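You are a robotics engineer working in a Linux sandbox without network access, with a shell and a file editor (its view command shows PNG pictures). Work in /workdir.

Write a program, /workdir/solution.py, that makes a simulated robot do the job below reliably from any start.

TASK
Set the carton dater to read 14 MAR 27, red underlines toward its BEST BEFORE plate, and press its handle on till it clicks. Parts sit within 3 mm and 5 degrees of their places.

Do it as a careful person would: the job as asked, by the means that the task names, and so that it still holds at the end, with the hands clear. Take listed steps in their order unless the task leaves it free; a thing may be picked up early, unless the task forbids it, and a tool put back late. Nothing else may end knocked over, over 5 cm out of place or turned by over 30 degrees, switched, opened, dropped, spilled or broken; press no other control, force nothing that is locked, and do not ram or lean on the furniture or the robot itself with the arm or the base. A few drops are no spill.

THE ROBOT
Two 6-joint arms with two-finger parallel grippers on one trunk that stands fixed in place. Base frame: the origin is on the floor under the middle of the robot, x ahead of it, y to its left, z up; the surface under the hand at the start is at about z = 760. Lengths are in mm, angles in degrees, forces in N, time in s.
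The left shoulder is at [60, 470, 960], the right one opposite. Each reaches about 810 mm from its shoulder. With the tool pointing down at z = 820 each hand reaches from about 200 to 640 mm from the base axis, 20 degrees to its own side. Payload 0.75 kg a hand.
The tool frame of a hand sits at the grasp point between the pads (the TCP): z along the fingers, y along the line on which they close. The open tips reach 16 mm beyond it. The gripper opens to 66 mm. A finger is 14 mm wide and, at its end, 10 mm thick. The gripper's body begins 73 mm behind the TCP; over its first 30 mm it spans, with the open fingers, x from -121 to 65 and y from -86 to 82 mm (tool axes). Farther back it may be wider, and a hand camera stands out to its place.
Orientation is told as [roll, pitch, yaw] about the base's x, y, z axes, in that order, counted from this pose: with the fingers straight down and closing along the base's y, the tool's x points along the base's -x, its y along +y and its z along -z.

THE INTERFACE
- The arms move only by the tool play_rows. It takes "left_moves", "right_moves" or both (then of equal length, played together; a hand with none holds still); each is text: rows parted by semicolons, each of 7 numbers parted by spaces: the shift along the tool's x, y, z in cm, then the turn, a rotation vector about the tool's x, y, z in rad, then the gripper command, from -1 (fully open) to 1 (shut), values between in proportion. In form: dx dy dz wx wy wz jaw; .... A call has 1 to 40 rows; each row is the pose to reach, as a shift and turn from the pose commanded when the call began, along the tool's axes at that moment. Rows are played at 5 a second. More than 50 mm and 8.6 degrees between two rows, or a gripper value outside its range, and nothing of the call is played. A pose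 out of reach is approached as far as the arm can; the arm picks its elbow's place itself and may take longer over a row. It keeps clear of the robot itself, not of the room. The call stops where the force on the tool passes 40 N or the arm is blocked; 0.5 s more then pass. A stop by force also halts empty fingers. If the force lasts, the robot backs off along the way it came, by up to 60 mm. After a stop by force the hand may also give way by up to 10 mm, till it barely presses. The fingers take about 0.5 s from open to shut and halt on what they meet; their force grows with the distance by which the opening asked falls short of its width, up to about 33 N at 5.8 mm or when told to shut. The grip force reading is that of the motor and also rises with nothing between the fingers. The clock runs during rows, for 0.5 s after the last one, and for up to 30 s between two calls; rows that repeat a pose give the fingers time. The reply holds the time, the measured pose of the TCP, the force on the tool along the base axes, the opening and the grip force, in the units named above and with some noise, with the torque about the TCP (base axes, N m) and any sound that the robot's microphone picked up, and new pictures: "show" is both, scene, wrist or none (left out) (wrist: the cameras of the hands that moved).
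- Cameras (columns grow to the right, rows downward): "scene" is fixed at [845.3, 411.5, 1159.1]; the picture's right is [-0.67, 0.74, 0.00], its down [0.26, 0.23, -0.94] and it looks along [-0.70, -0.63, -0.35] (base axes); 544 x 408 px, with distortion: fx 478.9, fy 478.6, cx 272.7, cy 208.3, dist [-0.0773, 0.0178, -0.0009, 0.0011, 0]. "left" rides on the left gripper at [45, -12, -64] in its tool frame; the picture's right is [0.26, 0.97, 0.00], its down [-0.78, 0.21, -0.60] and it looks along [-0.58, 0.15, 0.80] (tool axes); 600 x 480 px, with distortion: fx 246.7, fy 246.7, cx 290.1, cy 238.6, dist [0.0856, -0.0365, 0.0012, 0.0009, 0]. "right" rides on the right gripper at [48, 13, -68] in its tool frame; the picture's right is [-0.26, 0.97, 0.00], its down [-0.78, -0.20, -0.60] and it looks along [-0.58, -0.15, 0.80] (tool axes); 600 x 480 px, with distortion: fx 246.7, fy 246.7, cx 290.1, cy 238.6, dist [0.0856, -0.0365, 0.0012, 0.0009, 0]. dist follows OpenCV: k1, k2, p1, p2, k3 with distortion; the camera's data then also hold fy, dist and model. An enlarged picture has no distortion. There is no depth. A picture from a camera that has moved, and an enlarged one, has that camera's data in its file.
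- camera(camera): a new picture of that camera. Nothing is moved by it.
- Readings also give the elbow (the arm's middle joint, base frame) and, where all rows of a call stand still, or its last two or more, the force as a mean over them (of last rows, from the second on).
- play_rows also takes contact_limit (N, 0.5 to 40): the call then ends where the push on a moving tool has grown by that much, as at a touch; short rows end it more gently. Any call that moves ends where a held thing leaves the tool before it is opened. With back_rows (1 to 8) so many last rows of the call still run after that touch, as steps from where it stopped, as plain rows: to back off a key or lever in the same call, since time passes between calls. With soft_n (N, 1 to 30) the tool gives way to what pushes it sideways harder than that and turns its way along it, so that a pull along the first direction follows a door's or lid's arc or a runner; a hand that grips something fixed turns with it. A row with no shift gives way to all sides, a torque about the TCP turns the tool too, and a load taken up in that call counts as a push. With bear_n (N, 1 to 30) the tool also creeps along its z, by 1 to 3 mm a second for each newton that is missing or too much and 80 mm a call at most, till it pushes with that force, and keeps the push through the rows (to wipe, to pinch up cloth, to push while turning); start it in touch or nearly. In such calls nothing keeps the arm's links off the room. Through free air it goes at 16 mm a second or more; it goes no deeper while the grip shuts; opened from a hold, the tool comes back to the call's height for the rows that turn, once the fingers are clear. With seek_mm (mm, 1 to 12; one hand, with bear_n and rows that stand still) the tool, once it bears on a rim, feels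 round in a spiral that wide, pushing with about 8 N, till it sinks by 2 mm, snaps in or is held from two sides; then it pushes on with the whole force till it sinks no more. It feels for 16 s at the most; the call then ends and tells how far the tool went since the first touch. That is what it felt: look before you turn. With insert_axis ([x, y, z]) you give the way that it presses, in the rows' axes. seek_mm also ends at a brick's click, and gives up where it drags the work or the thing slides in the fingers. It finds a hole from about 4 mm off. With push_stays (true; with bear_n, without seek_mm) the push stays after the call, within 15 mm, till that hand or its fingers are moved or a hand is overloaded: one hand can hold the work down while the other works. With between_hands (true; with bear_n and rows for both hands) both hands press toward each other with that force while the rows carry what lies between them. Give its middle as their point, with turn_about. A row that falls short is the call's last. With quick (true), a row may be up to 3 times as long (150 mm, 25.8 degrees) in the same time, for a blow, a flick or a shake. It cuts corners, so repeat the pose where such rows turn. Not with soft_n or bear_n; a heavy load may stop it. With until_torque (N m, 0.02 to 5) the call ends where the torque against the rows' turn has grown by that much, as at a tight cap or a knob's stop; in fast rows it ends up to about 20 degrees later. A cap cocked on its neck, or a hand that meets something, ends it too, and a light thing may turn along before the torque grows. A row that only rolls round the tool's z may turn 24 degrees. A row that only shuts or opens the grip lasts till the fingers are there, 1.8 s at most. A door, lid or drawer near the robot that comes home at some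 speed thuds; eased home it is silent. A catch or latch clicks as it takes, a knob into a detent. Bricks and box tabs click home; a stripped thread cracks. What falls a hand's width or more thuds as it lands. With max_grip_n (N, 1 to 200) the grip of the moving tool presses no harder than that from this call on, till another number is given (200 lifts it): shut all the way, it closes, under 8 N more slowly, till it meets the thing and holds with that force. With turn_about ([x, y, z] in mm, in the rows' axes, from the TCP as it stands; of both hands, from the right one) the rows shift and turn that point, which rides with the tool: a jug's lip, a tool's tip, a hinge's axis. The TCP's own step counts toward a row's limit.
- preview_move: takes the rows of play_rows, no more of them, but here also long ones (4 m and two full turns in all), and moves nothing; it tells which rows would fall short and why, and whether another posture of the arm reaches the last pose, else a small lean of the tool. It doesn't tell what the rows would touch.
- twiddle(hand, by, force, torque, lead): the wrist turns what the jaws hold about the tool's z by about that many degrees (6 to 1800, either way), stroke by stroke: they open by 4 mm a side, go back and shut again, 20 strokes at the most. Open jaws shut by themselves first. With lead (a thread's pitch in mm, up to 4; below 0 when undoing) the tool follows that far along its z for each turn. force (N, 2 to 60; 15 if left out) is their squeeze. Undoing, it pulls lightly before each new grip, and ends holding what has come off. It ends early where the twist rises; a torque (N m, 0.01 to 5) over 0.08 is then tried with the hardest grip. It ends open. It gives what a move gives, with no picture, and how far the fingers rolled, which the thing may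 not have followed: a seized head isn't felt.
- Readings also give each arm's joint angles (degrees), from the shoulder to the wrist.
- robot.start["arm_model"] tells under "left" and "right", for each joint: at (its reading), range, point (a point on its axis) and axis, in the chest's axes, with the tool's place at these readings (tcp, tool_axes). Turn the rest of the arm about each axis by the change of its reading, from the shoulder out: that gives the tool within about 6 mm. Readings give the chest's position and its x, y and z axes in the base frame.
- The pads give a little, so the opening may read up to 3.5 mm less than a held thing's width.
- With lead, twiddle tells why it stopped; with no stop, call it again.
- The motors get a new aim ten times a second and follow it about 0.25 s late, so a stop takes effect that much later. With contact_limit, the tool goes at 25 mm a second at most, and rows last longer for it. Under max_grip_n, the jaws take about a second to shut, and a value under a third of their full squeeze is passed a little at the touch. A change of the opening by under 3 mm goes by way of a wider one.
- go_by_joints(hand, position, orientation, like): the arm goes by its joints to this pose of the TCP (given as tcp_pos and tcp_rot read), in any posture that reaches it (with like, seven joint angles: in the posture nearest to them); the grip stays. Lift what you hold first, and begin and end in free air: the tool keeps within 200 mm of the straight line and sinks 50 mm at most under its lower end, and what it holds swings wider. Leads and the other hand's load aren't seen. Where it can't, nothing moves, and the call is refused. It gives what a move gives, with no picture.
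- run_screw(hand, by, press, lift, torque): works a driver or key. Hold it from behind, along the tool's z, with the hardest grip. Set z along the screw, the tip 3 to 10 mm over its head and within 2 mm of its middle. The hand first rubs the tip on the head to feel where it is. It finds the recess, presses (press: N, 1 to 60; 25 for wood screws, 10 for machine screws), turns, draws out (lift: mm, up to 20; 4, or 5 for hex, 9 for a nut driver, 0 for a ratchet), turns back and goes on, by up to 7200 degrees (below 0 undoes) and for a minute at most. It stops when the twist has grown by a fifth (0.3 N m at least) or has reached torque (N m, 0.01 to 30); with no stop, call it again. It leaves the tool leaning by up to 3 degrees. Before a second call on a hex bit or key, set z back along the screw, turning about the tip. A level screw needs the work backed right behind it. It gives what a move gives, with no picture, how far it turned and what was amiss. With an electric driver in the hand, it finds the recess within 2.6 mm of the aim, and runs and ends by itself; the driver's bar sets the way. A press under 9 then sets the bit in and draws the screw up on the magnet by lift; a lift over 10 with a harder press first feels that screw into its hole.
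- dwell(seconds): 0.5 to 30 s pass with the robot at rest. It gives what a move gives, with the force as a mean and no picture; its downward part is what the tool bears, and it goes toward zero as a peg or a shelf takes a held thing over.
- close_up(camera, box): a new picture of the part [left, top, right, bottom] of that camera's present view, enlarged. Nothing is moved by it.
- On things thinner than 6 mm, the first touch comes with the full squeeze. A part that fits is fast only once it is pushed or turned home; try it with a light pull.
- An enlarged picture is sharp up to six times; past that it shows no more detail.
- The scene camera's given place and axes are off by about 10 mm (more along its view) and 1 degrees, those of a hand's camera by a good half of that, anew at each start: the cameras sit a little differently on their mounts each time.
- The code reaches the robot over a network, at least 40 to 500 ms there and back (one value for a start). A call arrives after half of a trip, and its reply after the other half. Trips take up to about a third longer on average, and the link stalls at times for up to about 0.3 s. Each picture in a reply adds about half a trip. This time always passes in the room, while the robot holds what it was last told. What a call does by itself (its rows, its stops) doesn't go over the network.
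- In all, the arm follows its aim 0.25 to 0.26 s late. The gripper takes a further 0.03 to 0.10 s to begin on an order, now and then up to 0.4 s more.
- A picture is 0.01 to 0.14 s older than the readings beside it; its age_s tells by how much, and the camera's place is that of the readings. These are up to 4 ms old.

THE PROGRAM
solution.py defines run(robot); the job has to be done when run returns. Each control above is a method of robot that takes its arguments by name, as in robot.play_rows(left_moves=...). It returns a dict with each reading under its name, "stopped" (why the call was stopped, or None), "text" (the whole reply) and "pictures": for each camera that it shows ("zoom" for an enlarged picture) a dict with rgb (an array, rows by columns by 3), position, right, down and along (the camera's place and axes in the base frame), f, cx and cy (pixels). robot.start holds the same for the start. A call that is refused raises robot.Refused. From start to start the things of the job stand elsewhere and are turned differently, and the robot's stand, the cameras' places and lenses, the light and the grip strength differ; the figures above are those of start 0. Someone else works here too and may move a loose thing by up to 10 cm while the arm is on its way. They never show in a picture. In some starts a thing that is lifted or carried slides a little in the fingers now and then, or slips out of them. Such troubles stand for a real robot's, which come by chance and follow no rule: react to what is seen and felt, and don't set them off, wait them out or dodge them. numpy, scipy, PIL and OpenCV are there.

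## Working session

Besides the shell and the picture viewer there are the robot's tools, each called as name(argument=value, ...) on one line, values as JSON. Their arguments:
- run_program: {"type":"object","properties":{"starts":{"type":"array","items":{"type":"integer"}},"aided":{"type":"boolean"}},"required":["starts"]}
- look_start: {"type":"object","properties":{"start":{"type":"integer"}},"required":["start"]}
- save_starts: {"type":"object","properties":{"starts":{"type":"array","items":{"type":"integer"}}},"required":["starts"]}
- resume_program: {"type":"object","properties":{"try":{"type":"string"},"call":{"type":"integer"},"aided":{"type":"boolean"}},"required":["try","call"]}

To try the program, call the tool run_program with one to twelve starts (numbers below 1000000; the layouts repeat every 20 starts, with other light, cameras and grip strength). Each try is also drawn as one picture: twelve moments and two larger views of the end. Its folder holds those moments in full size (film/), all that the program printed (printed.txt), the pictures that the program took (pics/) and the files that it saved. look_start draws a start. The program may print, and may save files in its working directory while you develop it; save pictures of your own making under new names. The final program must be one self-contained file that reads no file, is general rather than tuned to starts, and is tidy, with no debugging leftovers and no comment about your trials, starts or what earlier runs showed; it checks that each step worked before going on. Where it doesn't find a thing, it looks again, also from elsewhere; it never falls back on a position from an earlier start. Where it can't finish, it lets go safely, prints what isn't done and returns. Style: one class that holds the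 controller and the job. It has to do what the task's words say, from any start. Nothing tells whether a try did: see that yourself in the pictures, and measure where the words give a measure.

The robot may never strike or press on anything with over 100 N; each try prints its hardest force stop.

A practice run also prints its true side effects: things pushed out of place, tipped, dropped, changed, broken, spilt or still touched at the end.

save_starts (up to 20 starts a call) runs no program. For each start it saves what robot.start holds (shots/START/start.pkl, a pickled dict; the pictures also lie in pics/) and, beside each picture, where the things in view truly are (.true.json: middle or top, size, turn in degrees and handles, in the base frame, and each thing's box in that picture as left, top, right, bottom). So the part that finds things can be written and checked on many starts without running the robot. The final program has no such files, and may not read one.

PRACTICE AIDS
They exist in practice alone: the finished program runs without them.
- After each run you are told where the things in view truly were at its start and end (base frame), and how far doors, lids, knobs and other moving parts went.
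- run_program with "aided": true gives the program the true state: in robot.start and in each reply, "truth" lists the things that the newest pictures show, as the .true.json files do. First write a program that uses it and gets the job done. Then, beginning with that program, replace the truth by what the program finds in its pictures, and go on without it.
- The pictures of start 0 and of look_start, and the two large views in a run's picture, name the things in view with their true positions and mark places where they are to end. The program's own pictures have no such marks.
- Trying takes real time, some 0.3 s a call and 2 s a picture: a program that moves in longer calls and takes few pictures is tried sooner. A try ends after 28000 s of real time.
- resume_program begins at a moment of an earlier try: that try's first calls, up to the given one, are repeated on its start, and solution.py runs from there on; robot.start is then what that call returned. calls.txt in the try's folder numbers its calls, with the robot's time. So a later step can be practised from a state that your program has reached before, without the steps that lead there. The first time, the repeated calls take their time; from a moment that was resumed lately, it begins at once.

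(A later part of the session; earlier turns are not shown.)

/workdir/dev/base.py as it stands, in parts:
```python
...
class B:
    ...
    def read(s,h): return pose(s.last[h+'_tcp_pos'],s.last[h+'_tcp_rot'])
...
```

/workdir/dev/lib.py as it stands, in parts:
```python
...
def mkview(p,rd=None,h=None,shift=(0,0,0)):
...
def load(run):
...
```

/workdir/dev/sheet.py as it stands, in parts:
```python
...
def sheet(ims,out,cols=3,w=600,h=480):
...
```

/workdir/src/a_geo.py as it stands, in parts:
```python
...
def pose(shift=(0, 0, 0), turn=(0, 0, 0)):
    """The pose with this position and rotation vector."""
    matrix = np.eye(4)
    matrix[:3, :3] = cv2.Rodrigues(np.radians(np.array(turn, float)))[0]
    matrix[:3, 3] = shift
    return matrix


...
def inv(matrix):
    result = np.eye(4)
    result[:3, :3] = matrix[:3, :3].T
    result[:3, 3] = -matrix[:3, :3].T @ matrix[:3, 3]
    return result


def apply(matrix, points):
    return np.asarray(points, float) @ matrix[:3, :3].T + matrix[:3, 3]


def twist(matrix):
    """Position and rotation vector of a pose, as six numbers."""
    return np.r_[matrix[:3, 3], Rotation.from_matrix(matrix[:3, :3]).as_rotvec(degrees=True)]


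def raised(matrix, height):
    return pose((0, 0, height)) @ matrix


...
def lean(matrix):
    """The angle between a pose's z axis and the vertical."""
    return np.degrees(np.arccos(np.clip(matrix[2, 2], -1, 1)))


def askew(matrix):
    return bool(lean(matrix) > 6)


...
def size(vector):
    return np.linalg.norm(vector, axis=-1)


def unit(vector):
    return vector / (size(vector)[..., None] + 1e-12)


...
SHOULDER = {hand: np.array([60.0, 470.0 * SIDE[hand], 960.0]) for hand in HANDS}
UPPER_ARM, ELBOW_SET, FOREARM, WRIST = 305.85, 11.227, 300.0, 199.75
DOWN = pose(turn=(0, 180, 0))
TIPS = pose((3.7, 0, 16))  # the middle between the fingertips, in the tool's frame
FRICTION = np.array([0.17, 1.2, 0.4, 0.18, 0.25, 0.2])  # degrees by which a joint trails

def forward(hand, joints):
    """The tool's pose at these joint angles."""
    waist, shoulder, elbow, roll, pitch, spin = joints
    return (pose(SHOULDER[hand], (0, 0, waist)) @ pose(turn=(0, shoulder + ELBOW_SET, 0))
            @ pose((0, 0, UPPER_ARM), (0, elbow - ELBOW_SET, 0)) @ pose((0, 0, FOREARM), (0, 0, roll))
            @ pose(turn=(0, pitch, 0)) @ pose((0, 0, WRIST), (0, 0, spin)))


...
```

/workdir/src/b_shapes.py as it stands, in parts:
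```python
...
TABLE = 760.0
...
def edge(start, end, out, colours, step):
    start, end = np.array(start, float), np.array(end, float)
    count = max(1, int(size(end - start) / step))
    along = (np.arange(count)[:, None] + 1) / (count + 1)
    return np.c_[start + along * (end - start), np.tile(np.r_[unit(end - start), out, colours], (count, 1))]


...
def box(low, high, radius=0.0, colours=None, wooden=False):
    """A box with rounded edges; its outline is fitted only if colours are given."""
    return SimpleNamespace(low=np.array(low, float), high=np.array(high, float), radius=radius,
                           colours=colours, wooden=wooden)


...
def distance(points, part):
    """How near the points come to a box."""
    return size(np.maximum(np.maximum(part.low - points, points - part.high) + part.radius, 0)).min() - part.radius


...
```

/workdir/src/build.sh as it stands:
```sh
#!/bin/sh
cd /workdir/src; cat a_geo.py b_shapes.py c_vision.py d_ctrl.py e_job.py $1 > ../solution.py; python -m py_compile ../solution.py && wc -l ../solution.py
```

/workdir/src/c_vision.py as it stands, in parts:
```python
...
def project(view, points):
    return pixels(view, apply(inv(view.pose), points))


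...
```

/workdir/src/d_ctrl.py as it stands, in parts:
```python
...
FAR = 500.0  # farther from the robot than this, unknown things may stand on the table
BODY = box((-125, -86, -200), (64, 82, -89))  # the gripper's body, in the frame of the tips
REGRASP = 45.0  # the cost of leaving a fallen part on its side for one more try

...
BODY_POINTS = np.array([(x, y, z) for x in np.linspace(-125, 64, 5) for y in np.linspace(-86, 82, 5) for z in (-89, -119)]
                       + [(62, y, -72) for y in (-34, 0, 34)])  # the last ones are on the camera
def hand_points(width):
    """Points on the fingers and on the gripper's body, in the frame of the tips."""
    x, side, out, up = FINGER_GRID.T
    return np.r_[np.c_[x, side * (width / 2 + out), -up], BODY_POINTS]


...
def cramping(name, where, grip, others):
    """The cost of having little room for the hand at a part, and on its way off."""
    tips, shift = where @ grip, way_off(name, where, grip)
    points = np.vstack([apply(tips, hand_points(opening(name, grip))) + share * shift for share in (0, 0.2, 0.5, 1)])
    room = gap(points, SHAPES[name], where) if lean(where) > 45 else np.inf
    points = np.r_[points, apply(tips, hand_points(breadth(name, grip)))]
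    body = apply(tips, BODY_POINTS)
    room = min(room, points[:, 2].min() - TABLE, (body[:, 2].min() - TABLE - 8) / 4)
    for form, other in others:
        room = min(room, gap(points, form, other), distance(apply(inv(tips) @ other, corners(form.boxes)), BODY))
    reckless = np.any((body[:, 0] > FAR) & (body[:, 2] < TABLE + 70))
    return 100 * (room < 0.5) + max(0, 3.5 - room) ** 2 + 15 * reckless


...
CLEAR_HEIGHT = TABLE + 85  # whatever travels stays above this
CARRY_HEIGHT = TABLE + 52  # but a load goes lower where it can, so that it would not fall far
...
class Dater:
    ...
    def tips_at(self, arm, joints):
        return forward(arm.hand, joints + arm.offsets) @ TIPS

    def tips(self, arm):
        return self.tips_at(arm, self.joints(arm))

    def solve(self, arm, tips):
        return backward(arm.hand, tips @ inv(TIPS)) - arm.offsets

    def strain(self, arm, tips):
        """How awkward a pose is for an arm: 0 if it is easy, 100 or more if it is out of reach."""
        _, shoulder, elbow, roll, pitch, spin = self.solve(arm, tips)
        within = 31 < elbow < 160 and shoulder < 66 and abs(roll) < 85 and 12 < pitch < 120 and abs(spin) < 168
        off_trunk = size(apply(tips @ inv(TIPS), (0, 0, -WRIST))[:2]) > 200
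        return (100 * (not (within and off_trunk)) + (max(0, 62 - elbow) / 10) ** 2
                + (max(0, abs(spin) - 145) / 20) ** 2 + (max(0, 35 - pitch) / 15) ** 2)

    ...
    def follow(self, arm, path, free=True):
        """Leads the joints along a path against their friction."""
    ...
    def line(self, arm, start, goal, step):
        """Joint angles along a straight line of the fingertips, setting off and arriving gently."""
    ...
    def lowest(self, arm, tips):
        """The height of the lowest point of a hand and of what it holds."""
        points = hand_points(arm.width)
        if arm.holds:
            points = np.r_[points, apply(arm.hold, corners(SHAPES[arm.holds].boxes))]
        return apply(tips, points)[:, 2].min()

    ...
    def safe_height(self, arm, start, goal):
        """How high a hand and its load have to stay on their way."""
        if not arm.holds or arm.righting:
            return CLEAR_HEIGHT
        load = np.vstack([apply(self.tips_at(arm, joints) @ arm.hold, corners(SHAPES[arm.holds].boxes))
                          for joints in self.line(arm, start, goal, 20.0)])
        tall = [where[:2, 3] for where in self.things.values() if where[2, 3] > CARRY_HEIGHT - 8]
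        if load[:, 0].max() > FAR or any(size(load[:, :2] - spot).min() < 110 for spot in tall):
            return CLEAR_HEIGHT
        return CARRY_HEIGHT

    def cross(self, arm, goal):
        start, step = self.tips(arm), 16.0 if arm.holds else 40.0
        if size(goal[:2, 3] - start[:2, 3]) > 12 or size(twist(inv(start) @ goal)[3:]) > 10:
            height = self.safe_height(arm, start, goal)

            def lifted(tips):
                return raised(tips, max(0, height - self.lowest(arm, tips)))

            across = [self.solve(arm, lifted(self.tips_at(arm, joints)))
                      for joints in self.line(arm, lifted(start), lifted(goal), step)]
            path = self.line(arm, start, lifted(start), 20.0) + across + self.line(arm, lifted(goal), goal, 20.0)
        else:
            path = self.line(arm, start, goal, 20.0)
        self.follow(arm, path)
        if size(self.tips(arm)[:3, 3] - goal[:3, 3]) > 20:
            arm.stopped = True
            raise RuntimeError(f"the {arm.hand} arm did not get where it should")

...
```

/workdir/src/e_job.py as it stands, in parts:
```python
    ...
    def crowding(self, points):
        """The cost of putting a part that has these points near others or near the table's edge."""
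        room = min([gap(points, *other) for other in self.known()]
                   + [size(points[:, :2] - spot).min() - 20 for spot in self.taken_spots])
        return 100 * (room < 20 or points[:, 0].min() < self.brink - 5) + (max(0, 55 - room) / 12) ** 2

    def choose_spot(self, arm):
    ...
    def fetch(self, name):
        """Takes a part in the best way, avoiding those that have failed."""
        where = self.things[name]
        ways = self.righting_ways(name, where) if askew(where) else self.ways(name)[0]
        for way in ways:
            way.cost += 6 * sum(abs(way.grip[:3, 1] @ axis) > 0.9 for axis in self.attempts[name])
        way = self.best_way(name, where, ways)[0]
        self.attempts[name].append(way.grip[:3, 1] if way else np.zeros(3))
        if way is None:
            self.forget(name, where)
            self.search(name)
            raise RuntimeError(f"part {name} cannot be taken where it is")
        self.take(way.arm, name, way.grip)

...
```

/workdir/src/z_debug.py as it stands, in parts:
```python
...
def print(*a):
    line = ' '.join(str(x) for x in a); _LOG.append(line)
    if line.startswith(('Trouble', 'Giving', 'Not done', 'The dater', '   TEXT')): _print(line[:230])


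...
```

```bash
cd /workdir/dev; cat > t50.py <<'E'
exec(''.join(open('/workdir/src/'+f).read() for f in('a_geo.py','b_shapes.py','c_vision.py','d_ctrl.py')))
import pickle
np.set_printoptions(precision=1,suppress=True,linewidth=200)
D=pickle.load(open('/workdir/runs/021_start19/dbg.pkl','rb'))
for w in D['views']:
    if w['n'] in (59,60,62,63):
        t=w['tips'];P=apply(t,hand_points(w['width']))
        d=np.maximum(size(P[:,:2]-(570,250))-43,P[:,2]-822)
        print(w['n'],t[:3,3],'lean',round(lean(t@DOWN)),'x',t[:3,0],'z',t[:3,2],'cup gap',d.min().round(1),P[d.argmin()],hand_points(w['width'])[d.argmin()])
D=pickle.load(open('/workdir/runs/021_start11/dbg.pkl','rb'))
for w in D['views']:
    if w['n'] in (60,62,64,66):
        t=forward('left',w['joints'])@TIPS;B=apply(t,BODY_POINTS)
        print(w['n'],t[:3,3],'lean',round(lean(t@DOWN)),'wrist',apply(t@inv(TIPS),(0,0,-WRIST)),'body minx',B[B[:,0].argmin()],w['joints'])
E
python t50.py; python - <<'E'
import pickle
s=pickle.load(open('/workdir/shots/19/start.pkl','rb'));print(s.keys());print(s['arm_model']['left'])
E
```

```text
59 [493.1 230.  818.4] lean 23 x [-0.4  0.8  0.4] z [-0.2  0.4 -0.9] cup gap 6.8 [524.2 230.4 828. ] [ -9.5  27.8 -14. ]
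60 [491.2 232.8 792.8] lean 24 x [-0.4  0.8  0.4] z [-0.2  0.4 -0.9] cup gap 0.9 [536.5 221.6 820.3] [-17.2  34.6 -38. ]
62 [493.9 231.9 795.2] lean 24 x [-0.4  0.8  0.4] z [-0.2  0.4 -0.9] cup gap 1.6 [538.7 220.4 823.6] [-17.2  34.7 -38. ]
63 [493.  234.3 797.8] lean 24 x [-0.4  0.8  0.4] z [-0.2  0.4 -0.9] cup gap 4.0 [533.5 220.4 825.4] [-17.2  29.2 -38. ]
60 [311.5  20.7 798.6] lean 27 wrist [212.3  34.3 989.7] body minx [128.   -9.8 842.2] [-70.7  35.3  91.7  34.1  45.7 106.1]
62 [311.7  18.7 797.8] lean 29 wrist [206.5  35.  985.4] body minx [126.6  -9.7 835.7] [-71.4  35.4  92.5  37.4  44.7 103.3]
64 [312.7  17.8 805.9] lean 29 wrist [205.9  33.8 992.7] body minx [127.5 -11.9 842.5] [-71.5  34.7  92.1  37.3  45.7 103.2]
66 [313.   20.9 795.8] lean 28 wrist [208.9  39.3 983.9] body minx [128.4  -8.2 835.4] [-70.9  35.1  93.5  37.4  43.3 102.5]
dict_keys(['stopped', 'text', 'clock', 'left_tcp_pos', 'left_tcp_rot', 'left_wrist_force', 'left_torque', 'left_grip_width', 'left_grip_force', 'left_joint angles', 'left_elbow', 'right_tcp_pos', 'right_tcp_rot', 'right_wrist_force', 'right_torque', 'right_grip_width', 'right_grip_force', 'right_joint angles', 'right_elbow', 'chest position', 'chest axes', 'pictures', 'arm_model'])
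{'at': [30.28, 7.98, 0.0, 87.2, 0.06, 85.5, 30.11], 'range': [[-175.0, 175.0], [-104.0, 70.0], [0.0, 0.0], [2.0, 178.0], [-175.0, 175.0], [-105.0, 126.0], [-175.0, 175.0]], 'point': [[60.0, 470.0, -48.0], [60.0, 470.0, 0.0], [60.0, 470.0, 0.0], [146.9, 419.3, 288.8], [318.9, 318.8, 270.8], [404.9, 268.6, 261.8], [403.8, 269.1, 157.0]], 'axis': [[0.0, 0.0, -1.0], [0.5043, 0.8635, 0.0], [0.0, 0.0, 0.0], [0.5043, 0.8635, 0.0], [-0.86, 0.5022, 0.0902], [0.5042, 0.8636, -0.0011], [0.0108, -0.0051, 0.9999]], 'slides': [False, False, False, False, False, False, False], 'tcp': [402.8, 269.6, 62.0], 'tool_axes': [[-0.9999, 0.0022, 0.01], [0.0022, 1.0, 0.005], [-0.01, 0.0051, -0.9999]]}
```

View /workdir/runs/021_start11/film.png

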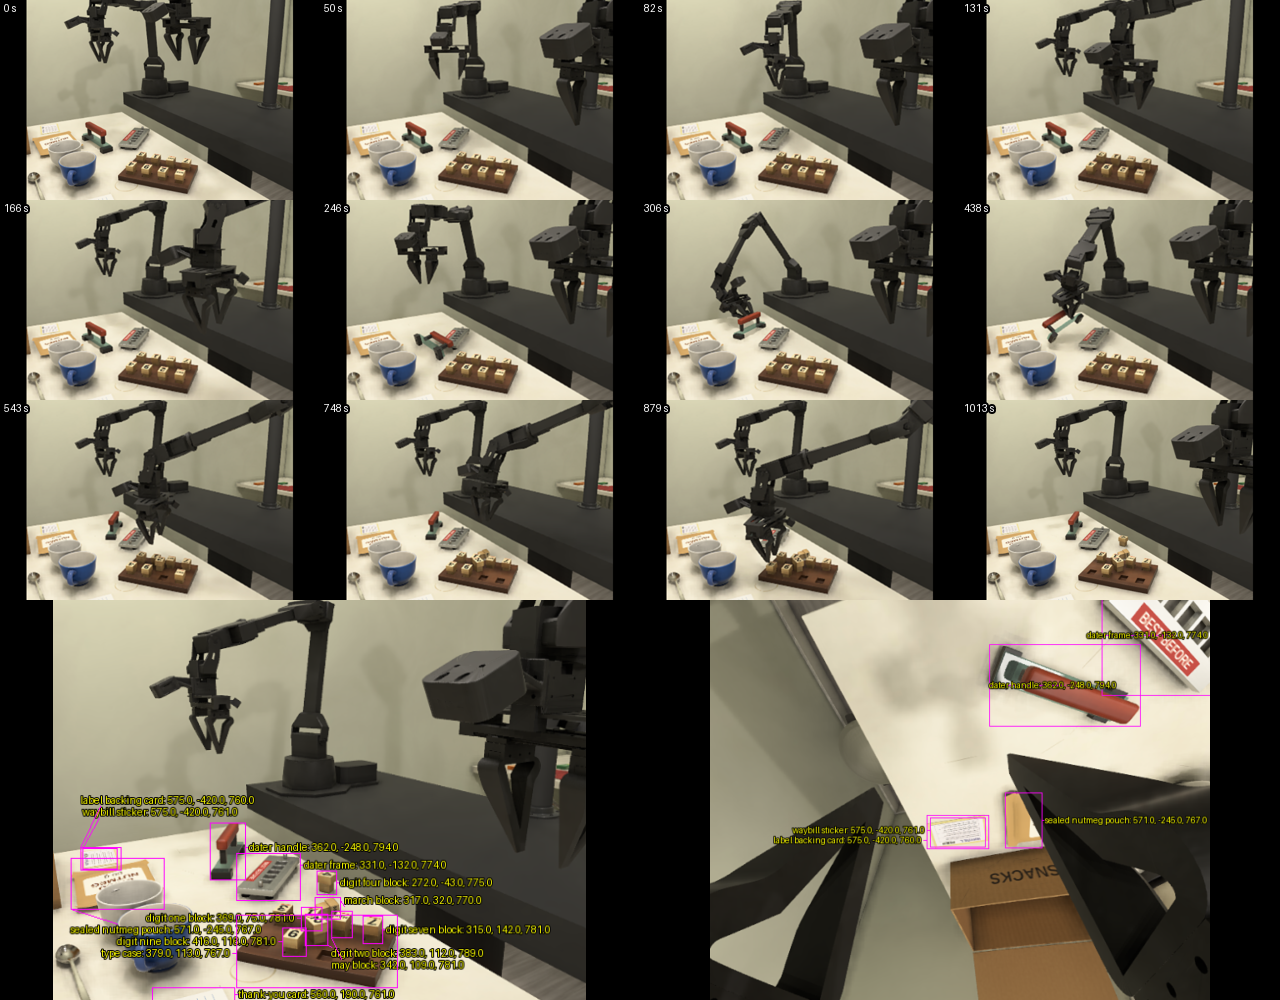

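```bash
cd /workdir/dev; cat > t51.py <<'E'
from lib import *
L=[]
for s in (0,11,19,3,7,12):
    p=pickle.load(open(f'/workdir/shots/{s}/start.pkl','rb'))['pictures']['scene'];v=mkview(p)
    im=v.image.clip(0,255).astype(np.uint8)[...,::-1].copy();im=(255*(im/255)**.6).astype(np.uint8)
    for (x,z),c in (((150,850),(0,0,255)),((180,850),(0,255,0)),((150,830),(255,0,0))):
        for u in project(v,np.array([(x,y,z) for y in range(-560,561,40)])): cv2.circle(im,tuple(u.astype(int).clip(-999,2000)),1,c,-1)
    L.append(im);print(s,p['position'])
sheet(L,'a.png',3,600,450)
E
python t51.py
```

```text
0 [ 845.3  411.5 1159.1]
11 [ 672.7  612.6 1098.6]
19 [-396.2  371.2 1265.8]
3 [-377.2  400.8 1229.8]
7 [-667.   587.5 1220.5]
12 [   1.1  782.2 1155.1]
```

View /workdir/dev/a.png

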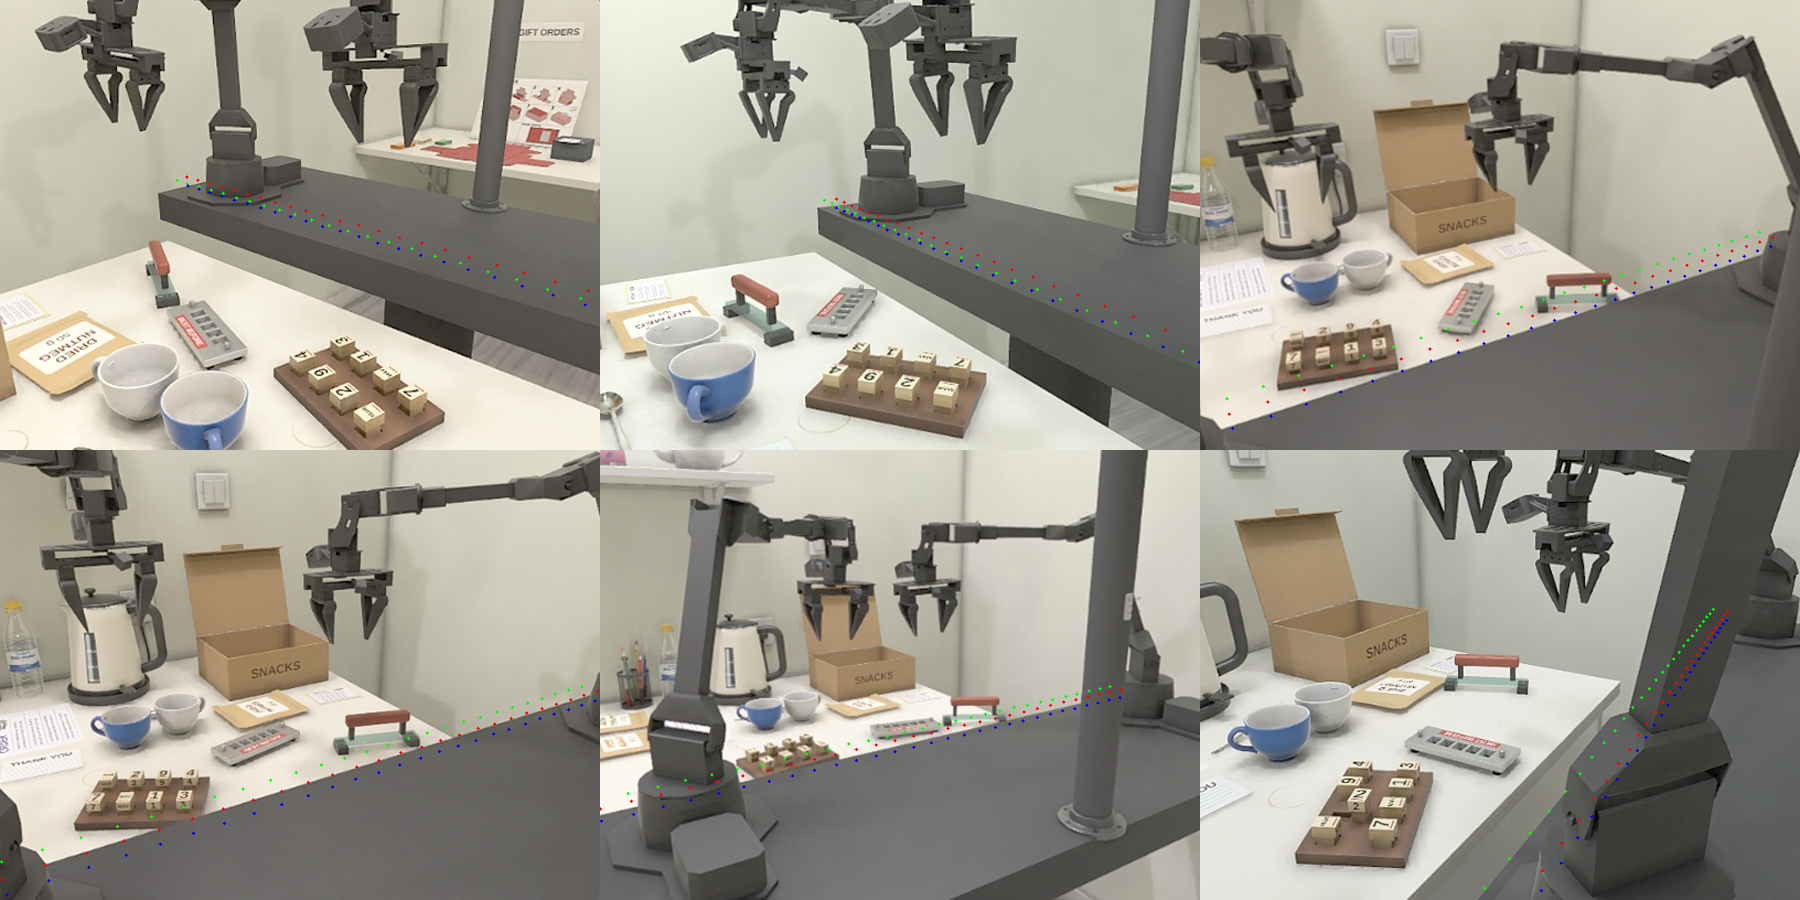

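```bash
cd /workdir/dev; awk '/^408\.[0-9] >> put_down/,/^503\.[0-9] >> take/' ../runs/021_start11/log.txt | grep -v "   nd " | cut -c1-200 | head -50; awk '/^754\.[0-9] >> put_down/,/^826\.[0-9] >> take/' ../runs/021_start19/log.txt | grep -v "   nd " | cut -c1-200 | head -30
```

```text
408.2 >> put_down ['right']
408.2 >> choose_spot ['right']
   mv 417.3 r 21 d [127.03 -57.65  48.57] err [ 1.39 -1.61  0.03] dq [-0.11  0.02 -0.34 -0.42  0.05  0.11] 
  pic 41 track handle score 0.68 n 295 moved [ 0.15 -0.75  0.06  0.82  0.14  0.28] at [ 453.27 -221.98  894.98] 30.4 lean 11.7
Trouble: the place on the table is taken
417.3 >> recover []
417.3 >> put_down ['right']
417.3 >> choose_spot ['right']
   mv 434.9 r 56 d [-94.81 -33.34  -0.01] err [ -7.21  11.1  -32.98] dq [ -1.22  -8.32  12.75   8.85 -20.02 -12.12] 
Trouble: the right arm did not get where it should
434.9 >> recover []
   mv 437.6 r 5 d [ 0.  -0.  39.4] err [ -6.22   6.29 -30.87] dq [ -4.51  -6.25  10.84  11.21 -18.15 -18.02] ('F', [2.2, 1.8, -1.2])
438.4 >> put_down ['right']
438.4 >> choose_spot ['right']
   mv 445.6 r 18 d [ 16.47 -14.45  21.7 ] err [-2.46 -1.07 -7.56] dq [ 0.05  0.84  0.27  0.35 -0.19  0.23] 
  pic 43 track handle score 0.72 n 314 moved [ 0.27  0.48  0.1  -1.53  0.31  0.17] at [ 450.34 -241.96  887.17] -179.9 lean 13.0
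Trouble: part handle has slid too far for this place
445.6 >> recover []
445.6 >> put_down ['right']
445.6 >> choose_spot ['right']
   mv 462.7 r 58 d [99.76 -8.65  7.71] err [  1.31 -41.52  48.79] dq [  4.55 -23.2   18.3   -5.53 -32.38  -3.67] 
Trouble: the right arm did not get where it should
462.7 >> recover []
463.6 >> put_down ['right']
463.6 >> choose_spot ['right']
   mv 468.7 r 11 d [  1.21  41.47 -49.48] err [-1.5  -0.76 -6.88] dq [-0.03  0.79 -0.05 -0.29 -0.04 -0.15] 
  pic 44 track handle score 0.68 n 296 moved [-0.05 -0.11 -0.22  1.13 -0.21  0.13] at [ 450.5  -240.66  888.42] 0.5 lean 11.2
Trouble: the place on the table is taken
468.7 >> recover []
468.7 >> put_down ['right']
468.7 >> choose_spot ['right']
   mv 476.4 r 17 d [-118.2    44.79    7.02] err [-0.6  -0.95 -3.65] dq [-0.01  0.56 -0.15 -0.21  0.12  0.12] 
  pic 46 track handle score 0.60 n 260 moved [ 0.1   1.57 -1.01 -1.85 -0.01  0.1 ] at [ 350.06 -240.62  890.49] 60.3 lean 13.7
   mv 479.5 r 4 d [  0.81   0.7  -50.23] err [ 0.15 -0.25 -2.19] dq [ 0.05  0.43 -0.4  -0.21  0.13  0.06] 
479.5 >> seat ['right', array([ 352.41, -240.  ,  827.88,  -10.88,   -6.28,   59.77]), '.']
479.5 >> lower ['right', array([ 381.54, -200.88,  793.45, -138.58,   38.28,   80.8 ]), '.', '.', '.']
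   -> 3.0904409757777103
   -> 3.0904409757777103
489.8 >> release ['right']
   mv 493.5 r 5 d [ 34.36 -20.47  -0.  ] err [ 0.31 -1.09  0.57] dq [-0.12 -0.09  0.05 -0.08  0.07  0.07] 
493.5 >> search ['handle']
   mv 502.1 r 33 d [-68.55 -45.05 172.02] err [0.14 0.6  0.19] dq [ 0.01  0.1  -0.16  0.09  0.09  0.05] 
503.6 >> seek_fallen ['right', '.', 'handle']
  pic 48 fallen handle score 0.96 n 375 lean 0 at [ 365.55 -250.15  826.85]
Trouble: none, upright handle 503.6
503.6 >> take ['left', '2', array([  0.,   0., -10.,   0., 180.,   0.])]
754.9 >> put_down ['left']
754.9 >> choose_spot ['left']
   mv 779.8 l 30 d [-117.08   16.39   34.62] err [-0.5   0.41 -0.88] dq [-0.08  0.1   0.02  0.11  0.06 -0.06] 
  pic 76 track 4 score 0.90 n 66 moved [-0.07 -0.05 -0.02 -0.18 -0.09 -0.  ] at [257.78 100.76 854.7 ] -0.0 lean 0.2
Trouble: the place on the table is taken
779.8 >> recover []
779.8 >> put_down ['left']
779.8 >> choose_spot ['left']
   mv 800.8 l 25 d [200.85  80.13   0.89] err [1.57 0.94 2.27] dq [ 0.19 -0.25 -0.03  0.01 -0.02  0.01] 
  pic 78 track 4 score 0.85 n 67 moved [-0.03  0.04  0.02 -0.11 -0.    0.03] at [460.56 180.81 858.16] 90.2 lean 0.4
   mv 803.6 l 5 d [ -1.56  -0.91 -57.29] err [-0.08 -0.65 -0.4 ] dq [-0.   -0.03  0.15 -0.17 -0.31  0.15] 
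803.6 >> seat ['left', array([458.91, 180.  , 789.5 ,   0.  ,   0.  ,  90.  ]), '.']
803.6 >> lower ['left', array([459.3 , 180.1 , 776.63,   0.06, 178.38,  -0.75]), '.', '.', '.']
   -> 2.615986674542114
   -> 2.615986674542114
817.6 >> release ['left']
   mv 821.2 l 5 d [ 0.  0. 32.] err [-0.5   0.41 -1.91] dq [ 0.01  0.19  0.05 -0.01 -0.05  0.18] 
821.2 >> search ['4']
   mv 824.8 l 12 d [-17.81  23.27 159.52] err [-0.51 -1.12 -0.31] dq [-0.1   0.13 -0.14 -0.11  0.11 -0.06] 
  pic 80 track 4 score 0.95 n 258 moved [-0.77 -1.22 -5.12  0.01  0.1   0.03] at [458.66 179.46 790.88] 89.7 lean 0.1
  pic 80 track 2 score 0.94 n 282 moved [ 2.34 -0.27 -6.27  0.12  0.11  0.  ] at [452.9  116.25 789.73] -61.4 lean 0.2
826.2 >> seek_fallen ['left', '.', '4']
  pic 81 fallen 4 score 0.95 n 259 lean 8 at [460.17 178.78 785.06]
826.2 >> take ['left', '4', array([  0.,   0., -10.,   0., 180.,   0.])]
```

```bash
cd /workdir/dev; cat > t52.py <<'E'
exec(''.join(open('/workdir/src/'+f).read() for f in('a_geo.py','b_shapes.py','c_vision.py','d_ctrl.py')))
import pickle
np.set_printoptions(precision=0,suppress=True,linewidth=200)
D=pickle.load(open('/workdir/runs/021_start11/dbg.pkl','rb'))
for c,h,q0,path,q,tr,free,F in D['moves']:
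    if abs(c-434.9)<.2 or abs(c-462.7)<.2:
        print(c,q0,'->',q,F)
        for j in path[::5]:
            t=forward(h,j)@TIPS;B=apply(t,BODY_POINTS);print('  ',j,t[:3,3],round(lean(t@DOWN)),B[B[:,0].argmin()],B[B[:,0].argmax()])
E
python t52.py; grep -nE "^ *[0-9]+.*(43[0-9]|46[0-3])\.[0-9]" ../runs/021_start11/calls.txt | cut -c1-160 | head -20
```

```text
434.9 [  12.   51.   64.   55.   92. -123.] -> [ 49.  42.  78. -26.  92. 128.] [-1.4, -1.1, -1.4]
   [  12.   50.   64.   55.   92. -122.] [ 496. -200.  869.] 59 [ 430. -255. 1020.] [ 640. -270.  877.]
   [  12.   49.   62.   53.   94. -115.] [ 495. -200.  881.] 58 [ 436. -246. 1039.] [ 638. -272.  885.]
   [ 14.  51.  56.  48. 100. -96.] [ 489. -202.  888.] 54 [ 459. -209. 1059.] [ 627. -283.  882.]
   [ 17.  54.  46.  40. 108. -67.] [ 479. -206.  890.] 48 [ 455. -313.  972.] [ 641. -139.  970.]
   [ 22.  59.  35.  29. 117. -35.] [ 467. -210.  880.] 42 [ 444. -256. 1007.] [ 651. -156.  898.]
   [ 27.  63.  27.  16. 126.  -2.] [ 454. -215.  878.] 38 [ 430. -175. 1007.] [ 646. -213.  878.]
   [ 33.  61.  26.   1. 131.  30.] [ 440. -220.  895.] 39 [ 421. -162.  975.] [ 620. -267.  945.]
   [ 39.  56.  28. -16. 136.  58.] [ 427. -225.  945.] 43 [ 381. -204. 1075.] [ 606. -162.  965.]
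   [ 44.  50.  44. -26. 128.  88.] [ 415. -229.  946.] 48 [ 333. -155. 1031.] [ 585. -193. 1027.]
   [ 48.  48.  57. -32. 120. 117.] [ 406. -232.  913.] 54 [ 314. -133.  946.] [ 537. -200. 1048.]
   [ 50.  48.  64. -35. 115. 135.] [ 401. -234.  883.] 58 [ 312. -127.  884.] [ 497. -199. 1044.]
   [ 51.  51.  65. -35. 112. 140.] [ 400. -235.  857.] 58 [ 312. -126.  853.] [ 488. -198. 1022.]
462.7 [ 51.  51.  65. -34. 112. 140.] -> [  10.   12.  116.   65.   34. -132.] [-1.8, -0.3, -1.3]
   [ 51.  51.  65. -35. 112. 140.] [ 397. -236.  857.] 59 [ 310. -127.  853.] [ 488. -198. 1021.]
   [ 50.  48.  64. -35. 115. 135.] [ 398. -236.  884.] 58 [ 310. -128.  886.] [ 496. -199. 1044.]
   [ 48.  47.  59. -31. 119. 116.] [ 404. -236.  914.] 54 [ 312. -137.  950.] [ 537. -205. 1048.]
   [ 43.  47.  48. -24. 126.  88.] [ 413. -236.  946.] 47 [ 333. -165. 1035.] [ 584. -205. 1024.]
   [ 36.  50.  40. -11. 129.  60.] [ 425. -237.  940.] 40 [ 381. -222. 1071.] [ 607. -183.  961.]
   [ 29.  53.  45.   5. 119.  31.] [ 438. -238.  886.] 36 [ 424. -185.  971.] [ 612. -307.  932.]
   [ 22.  50.  51.  20. 111.  -2.] [ 452. -239.  879.] 37 [ 433. -206. 1010.] [ 642. -272.  881.]
   [ 15.  45.  62.  34.  99. -35.] [ 466. -240.  881.] 43 [ 427. -285. 1005.] [ 658. -240.  906.]
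   [ 10.  39.  75.  46.  88. -68.] [ 479. -241.  890.] 50 [ 416. -334.  968.] [ 653. -241.  973.]
   [  7.  35.  87.  57.  77. -97.] [ 490. -241.  888.] 55 [ 413. -351.  917.] [ 627. -262. 1022.]
   [   6.   33.   95.   66.   70. -118.] [ 497. -242.  882.] 59 [ 417. -353.  879.] [ 596. -278. 1044.]
   [   5.   32.   97.   69.   68. -126.] [ 500. -242.  879.] 60 [ 414. -285. 1045.] [ 587. -350.  870.]
167:167 431.3 s play_rows
168:168 434.9 s play_rows
169:169 437.6 s play_rows
170:170 438.4 s go_by_joints
176:176 462.7 s play_rows
177:177 463.6 s go_by_joints
```

```bash
cd /workdir/dev; cat > t53.py <<'E'
import json,glob,numpy as np,collections
R=collections.defaultdict(list)
for s in sorted(glob.glob('/workdir/shots/*'),key=lambda p:int(p.split('/')[-1])):
    seen={}
    for f in glob.glob(s+'/pics/*.true.json'):
        for t in json.load(open(f))['things']:
            if 'centre' in t and 'size' in t: seen[(t['name'],tuple(t['centre']))]=t
    for (n,c),t in seen.items():
        a=np.radians(t.get('yaw',0));ext=abs(np.cos(a))*t['size'][0]/2+abs(np.sin(a))*t['size'][1]/2
        R[n].append((c[0]-ext,c[0]+ext,c[1],t['foot_top_z'][1]-760 if 'foot_top_z' in t else -1))
for n,L in R.items():
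    L=np.array(L);print(n,len(L),'minx %.0f..%.0f maxx %.0f y %.0f..%.0f h %.0f'%(L[:,0].min(),L[:,0].max(),L[:,1].max(),L[:,2].min(),L[:,2].max(),L[:,3].max()))
E
python t53.py; ls ../shots
```

```text
dater frame 19 minx 253..385 maxx 538 y -188..163 h 28
digit seven block 19 minx 286..393 maxx 421 y 141..390 h 37
digit one block 19 minx 284..400 maxx 432 y 75..314 h 37
march block 19 minx 347..455 maxx 483 y 145..416 h 45
digit two block 19 minx 349..444 maxx 474 y 104..368 h 45
digit four block 19 minx 330..473 maxx 505 y 21..302 h 45
dater handle 19 minx 246..461 maxx 567 y -416..0 h 67
digit three block 19 minx 272..417 maxx 449 y 34..276 h 37
may block 19 minx 287..396 maxx 424 y 109..352 h 37
digit nine block 19 minx 344..460 maxx 488 y 63..340 h 37
type case 19 minx 254..379 maxx 525 y 89..346 h 14
waybill sticker 16 minx 542..592 maxx 658 y -420..-170 h 2
label backing card 10 minx 536..586 maxx 664 y -420..-170 h 1
teacup 35 minx 505..570 maxx 690 y -70..300 h 62
thank-you card 10 minx 517..567 maxx 653 y 190..440 h 2
teaspoon 3 minx 639..689 maxx 731 y 20..270 h 14
0
1
10
11
12
13
14
15
16
17
18
19
2
3
4
6
7
8
9
```

```bash
cd /workdir; cp -r src dev/src_021; cd src; python - <<'E'
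import re
def sub(f,a,b):
    s=open(f).read();assert s.count(a)==1,(f,a,s.count(a));open(f,'w').write(s.replace(a,b))
sub('a_geo.py','''FRICTION = np.array(''','''RANGES = np.array([(-170, -100, 20, -170, 8, -172), (170, 69, 170, 170, 123, 172)])
FRICTION = np.array(''')
sub('d_ctrl.py','''REGRASP = 45.0''','''PLATFORM = box((-400, -700, 0), (185, 700, 835))  # what the arms stand on
REGRASP = 45.0''')
sub('d_ctrl.py','''    reckless = np.any((body[:, 0] > FAR) & (body[:, 2] < TABLE + 70))
    return 100 * (room < 0.5) + max(0, 3.5 - room) ** 2 + 15 * reckless
''','''    exposed = points if askew(where) else body
    overreach = exposed[exposed[:, 2] < TABLE + 70, 0].max(initial=FAR) - FAR
    return 100 * (room < 0.5) + max(0, 3.5 - room) ** 2 + (overreach / 4) ** 2
''')
sub('d_ctrl.py','''        off_trunk = size(apply(tips @ inv(TIPS), (0, 0, -WRIST))[:2]) > 200
        return (100 * (not (within and off_trunk))''','''        clear = distance(apply(tips, BODY_POINTS), PLATFORM) > 10 and tips[0, 3] > PLATFORM.high[0] + 35
        return (100 * (not (within and clear))''')
s=open('d_ctrl.py').read()
a=s.index('    def cross(self');b=s.index('        self.follow(arm, path)\n        if size(self.tips(arm)[:3, 3] - goal')
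s=s[:a]+'''    def route(self, arm, start, goal, height, bulge):
        """Joint angles for the way up to a height, across in a bow toward the shoulder, and down."""
        def lifted(tips):
            return raised(tips, max(0, height - self.lowest(arm, tips)))

        straight = self.line(arm, lifted(start), lifted(goal), 16.0 if arm.holds else 40.0)
        inward = bulge * unit((SHOULDER[arm.hand] - start[:3, 3]) * (1, 1, 0))
        across = [self.solve(arm, lifted(pose(np.sin(angle) * inward) @ self.tips_at(arm, joints)))
                  for angle, joints in zip(np.linspace(0, np.pi, len(straight) + 1)[1:], straight)]
        return self.line(arm, start, lifted(start), 20.0) + across + self.line(arm, lifted(goal), goal, 20.0)

    def cross(self, arm, goal):
        """Goes to the goal by the straightest safe way that the joints' ranges allow."""
        start = self.tips(arm)
        if size(goal[:2, 3] - start[:2, 3]) > 12 or size(twist(inv(start) @ goal)[3:]) > 10:
            routes = [self.route(arm, start, goal, self.safe_height(arm, start, goal), 0)]
            routes += [self.route(arm, start, goal, CLEAR_HEIGHT, bulge) for bulge in (50, 100)]
            path = min(routes, key=lambda route: abs(route - np.clip(route, *RANGES)).max() // 2)
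        else:
            path = self.line(arm, start, goal, 20.0)
'''+s[b:]
open('d_ctrl.py','w').write(s)
sub('d_ctrl.py','''        if load[:, 0].max() > FAR or any(size(load[:, :2] - spot).min() < 110 for spot in tall):
            return CLEAR_HEIGHT
        return CARRY_HEIGHT
''','''        if load[:, 0].max() > FAR or load[:, 0].min() < PLATFORM.high[0] + 20:
            return CLEAR_HEIGHT
        return CLEAR_HEIGHT if any(size(load[:, :2] - spot).min() < 110 for spot in tall) else CARRY_HEIGHT
''')
sub('e_job.py','''        return 100 * (room < 20 or points[:, 0].min() < self.brink - 5) + (max(0, 55 - room) / 12) ** 2
''','''        return (100 * (room < 20 or points[:, 0].min() < self.brink - 5) + (max(0, 55 - room) / 12) ** 2
                + (max(0, points[:, 0].max() + 35 - FAR) / 8) ** 2)
''')
sub('e_job.py','''"""The cost of putting a part that has these points near others or near the table's edge."""''','''"""The cost of putting a part that has these points near other things or near the table's edge."""''')
sub('e_job.py','''way.cost += 6 * sum(abs(way.grip[:3, 1] @ axis) > 0.9 for axis in self.attempts[name])''','''way.cost += 4 * sum(abs(way.grip[:3, 1] @ axis) > 0.9 for axis in self.attempts[name]) ** 2''')
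E
./build.sh z_debug.py; cd ../dev; export OMP_NUM_THREADS=1; (for s in 0 1 2 3 4 6 7 8 9 10; do echo -n "$s: "; python mock.py $s 2>&1 | tail -2 | tr '\n' ' '; echo; done > o1.txt) & (for s in 11 12 13 14 15 16 17 18 19; do echo -n "$s: "; python mock.py $s 2>&1 | tail -2| tr '\n' ' '; echo; done > o2.txt); wait; cat o1.txt o2.txt
```

```text
1624 ../solution.py
0: The dater reads 14 MAR 27 and its handle has clicked on. calls 188 clock 290 
1: The dater reads 14 MAR 27 and its handle has clicked on. calls 166 clock 263 
2: The dater reads 14 MAR 27 and its handle has clicked on. calls 205 clock 334 
3: The dater reads 14 MAR 27 and its handle has clicked on. calls 123 clock 173 
4: The dater reads 14 MAR 27 and its handle has clicked on. calls 128 clock 172 
6: The dater reads 14 MAR 27 and its handle has clicked on. calls 189 clock 281 
7: The dater reads 14 MAR 27 and its handle has clicked on. calls 190 clock 287 
8: The dater reads 14 MAR 27 and its handle has clicked on. calls 113 clock 157 
9: The dater reads 14 MAR 27 and its handle has clicked on. calls 136 clock 200 
10: The dater reads 14 MAR 27 and its handle has clicked on. calls 160 clock 232 
11: The dater reads 14 MAR 27 and its handle has clicked on. calls 202 clock 288 
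12: The dater reads 14 MAR 27 and its handle has clicked on. calls 132 clock 190 
13: The dater reads 14 MAR 27 and its handle has clicked on. calls 209 clock 332 
14: The dater reads 14 MAR 27 and its handle has clicked on. calls 122 clock 168 
15: The dater reads 14 MAR 27 and its handle has clicked on. calls 126 clock 178 
16: The dater reads 14 MAR 27 and its handle has clicked on. calls 137 clock 204 
17: The dater reads 14 MAR 27 and its handle has clicked on. calls 116 clock 163 
18: The dater reads 14 MAR 27 and its handle has clicked on. calls 201 clock 314 
19: The dater reads 14 MAR 27 and its handle has clicked on. calls 122 clock 172 
```

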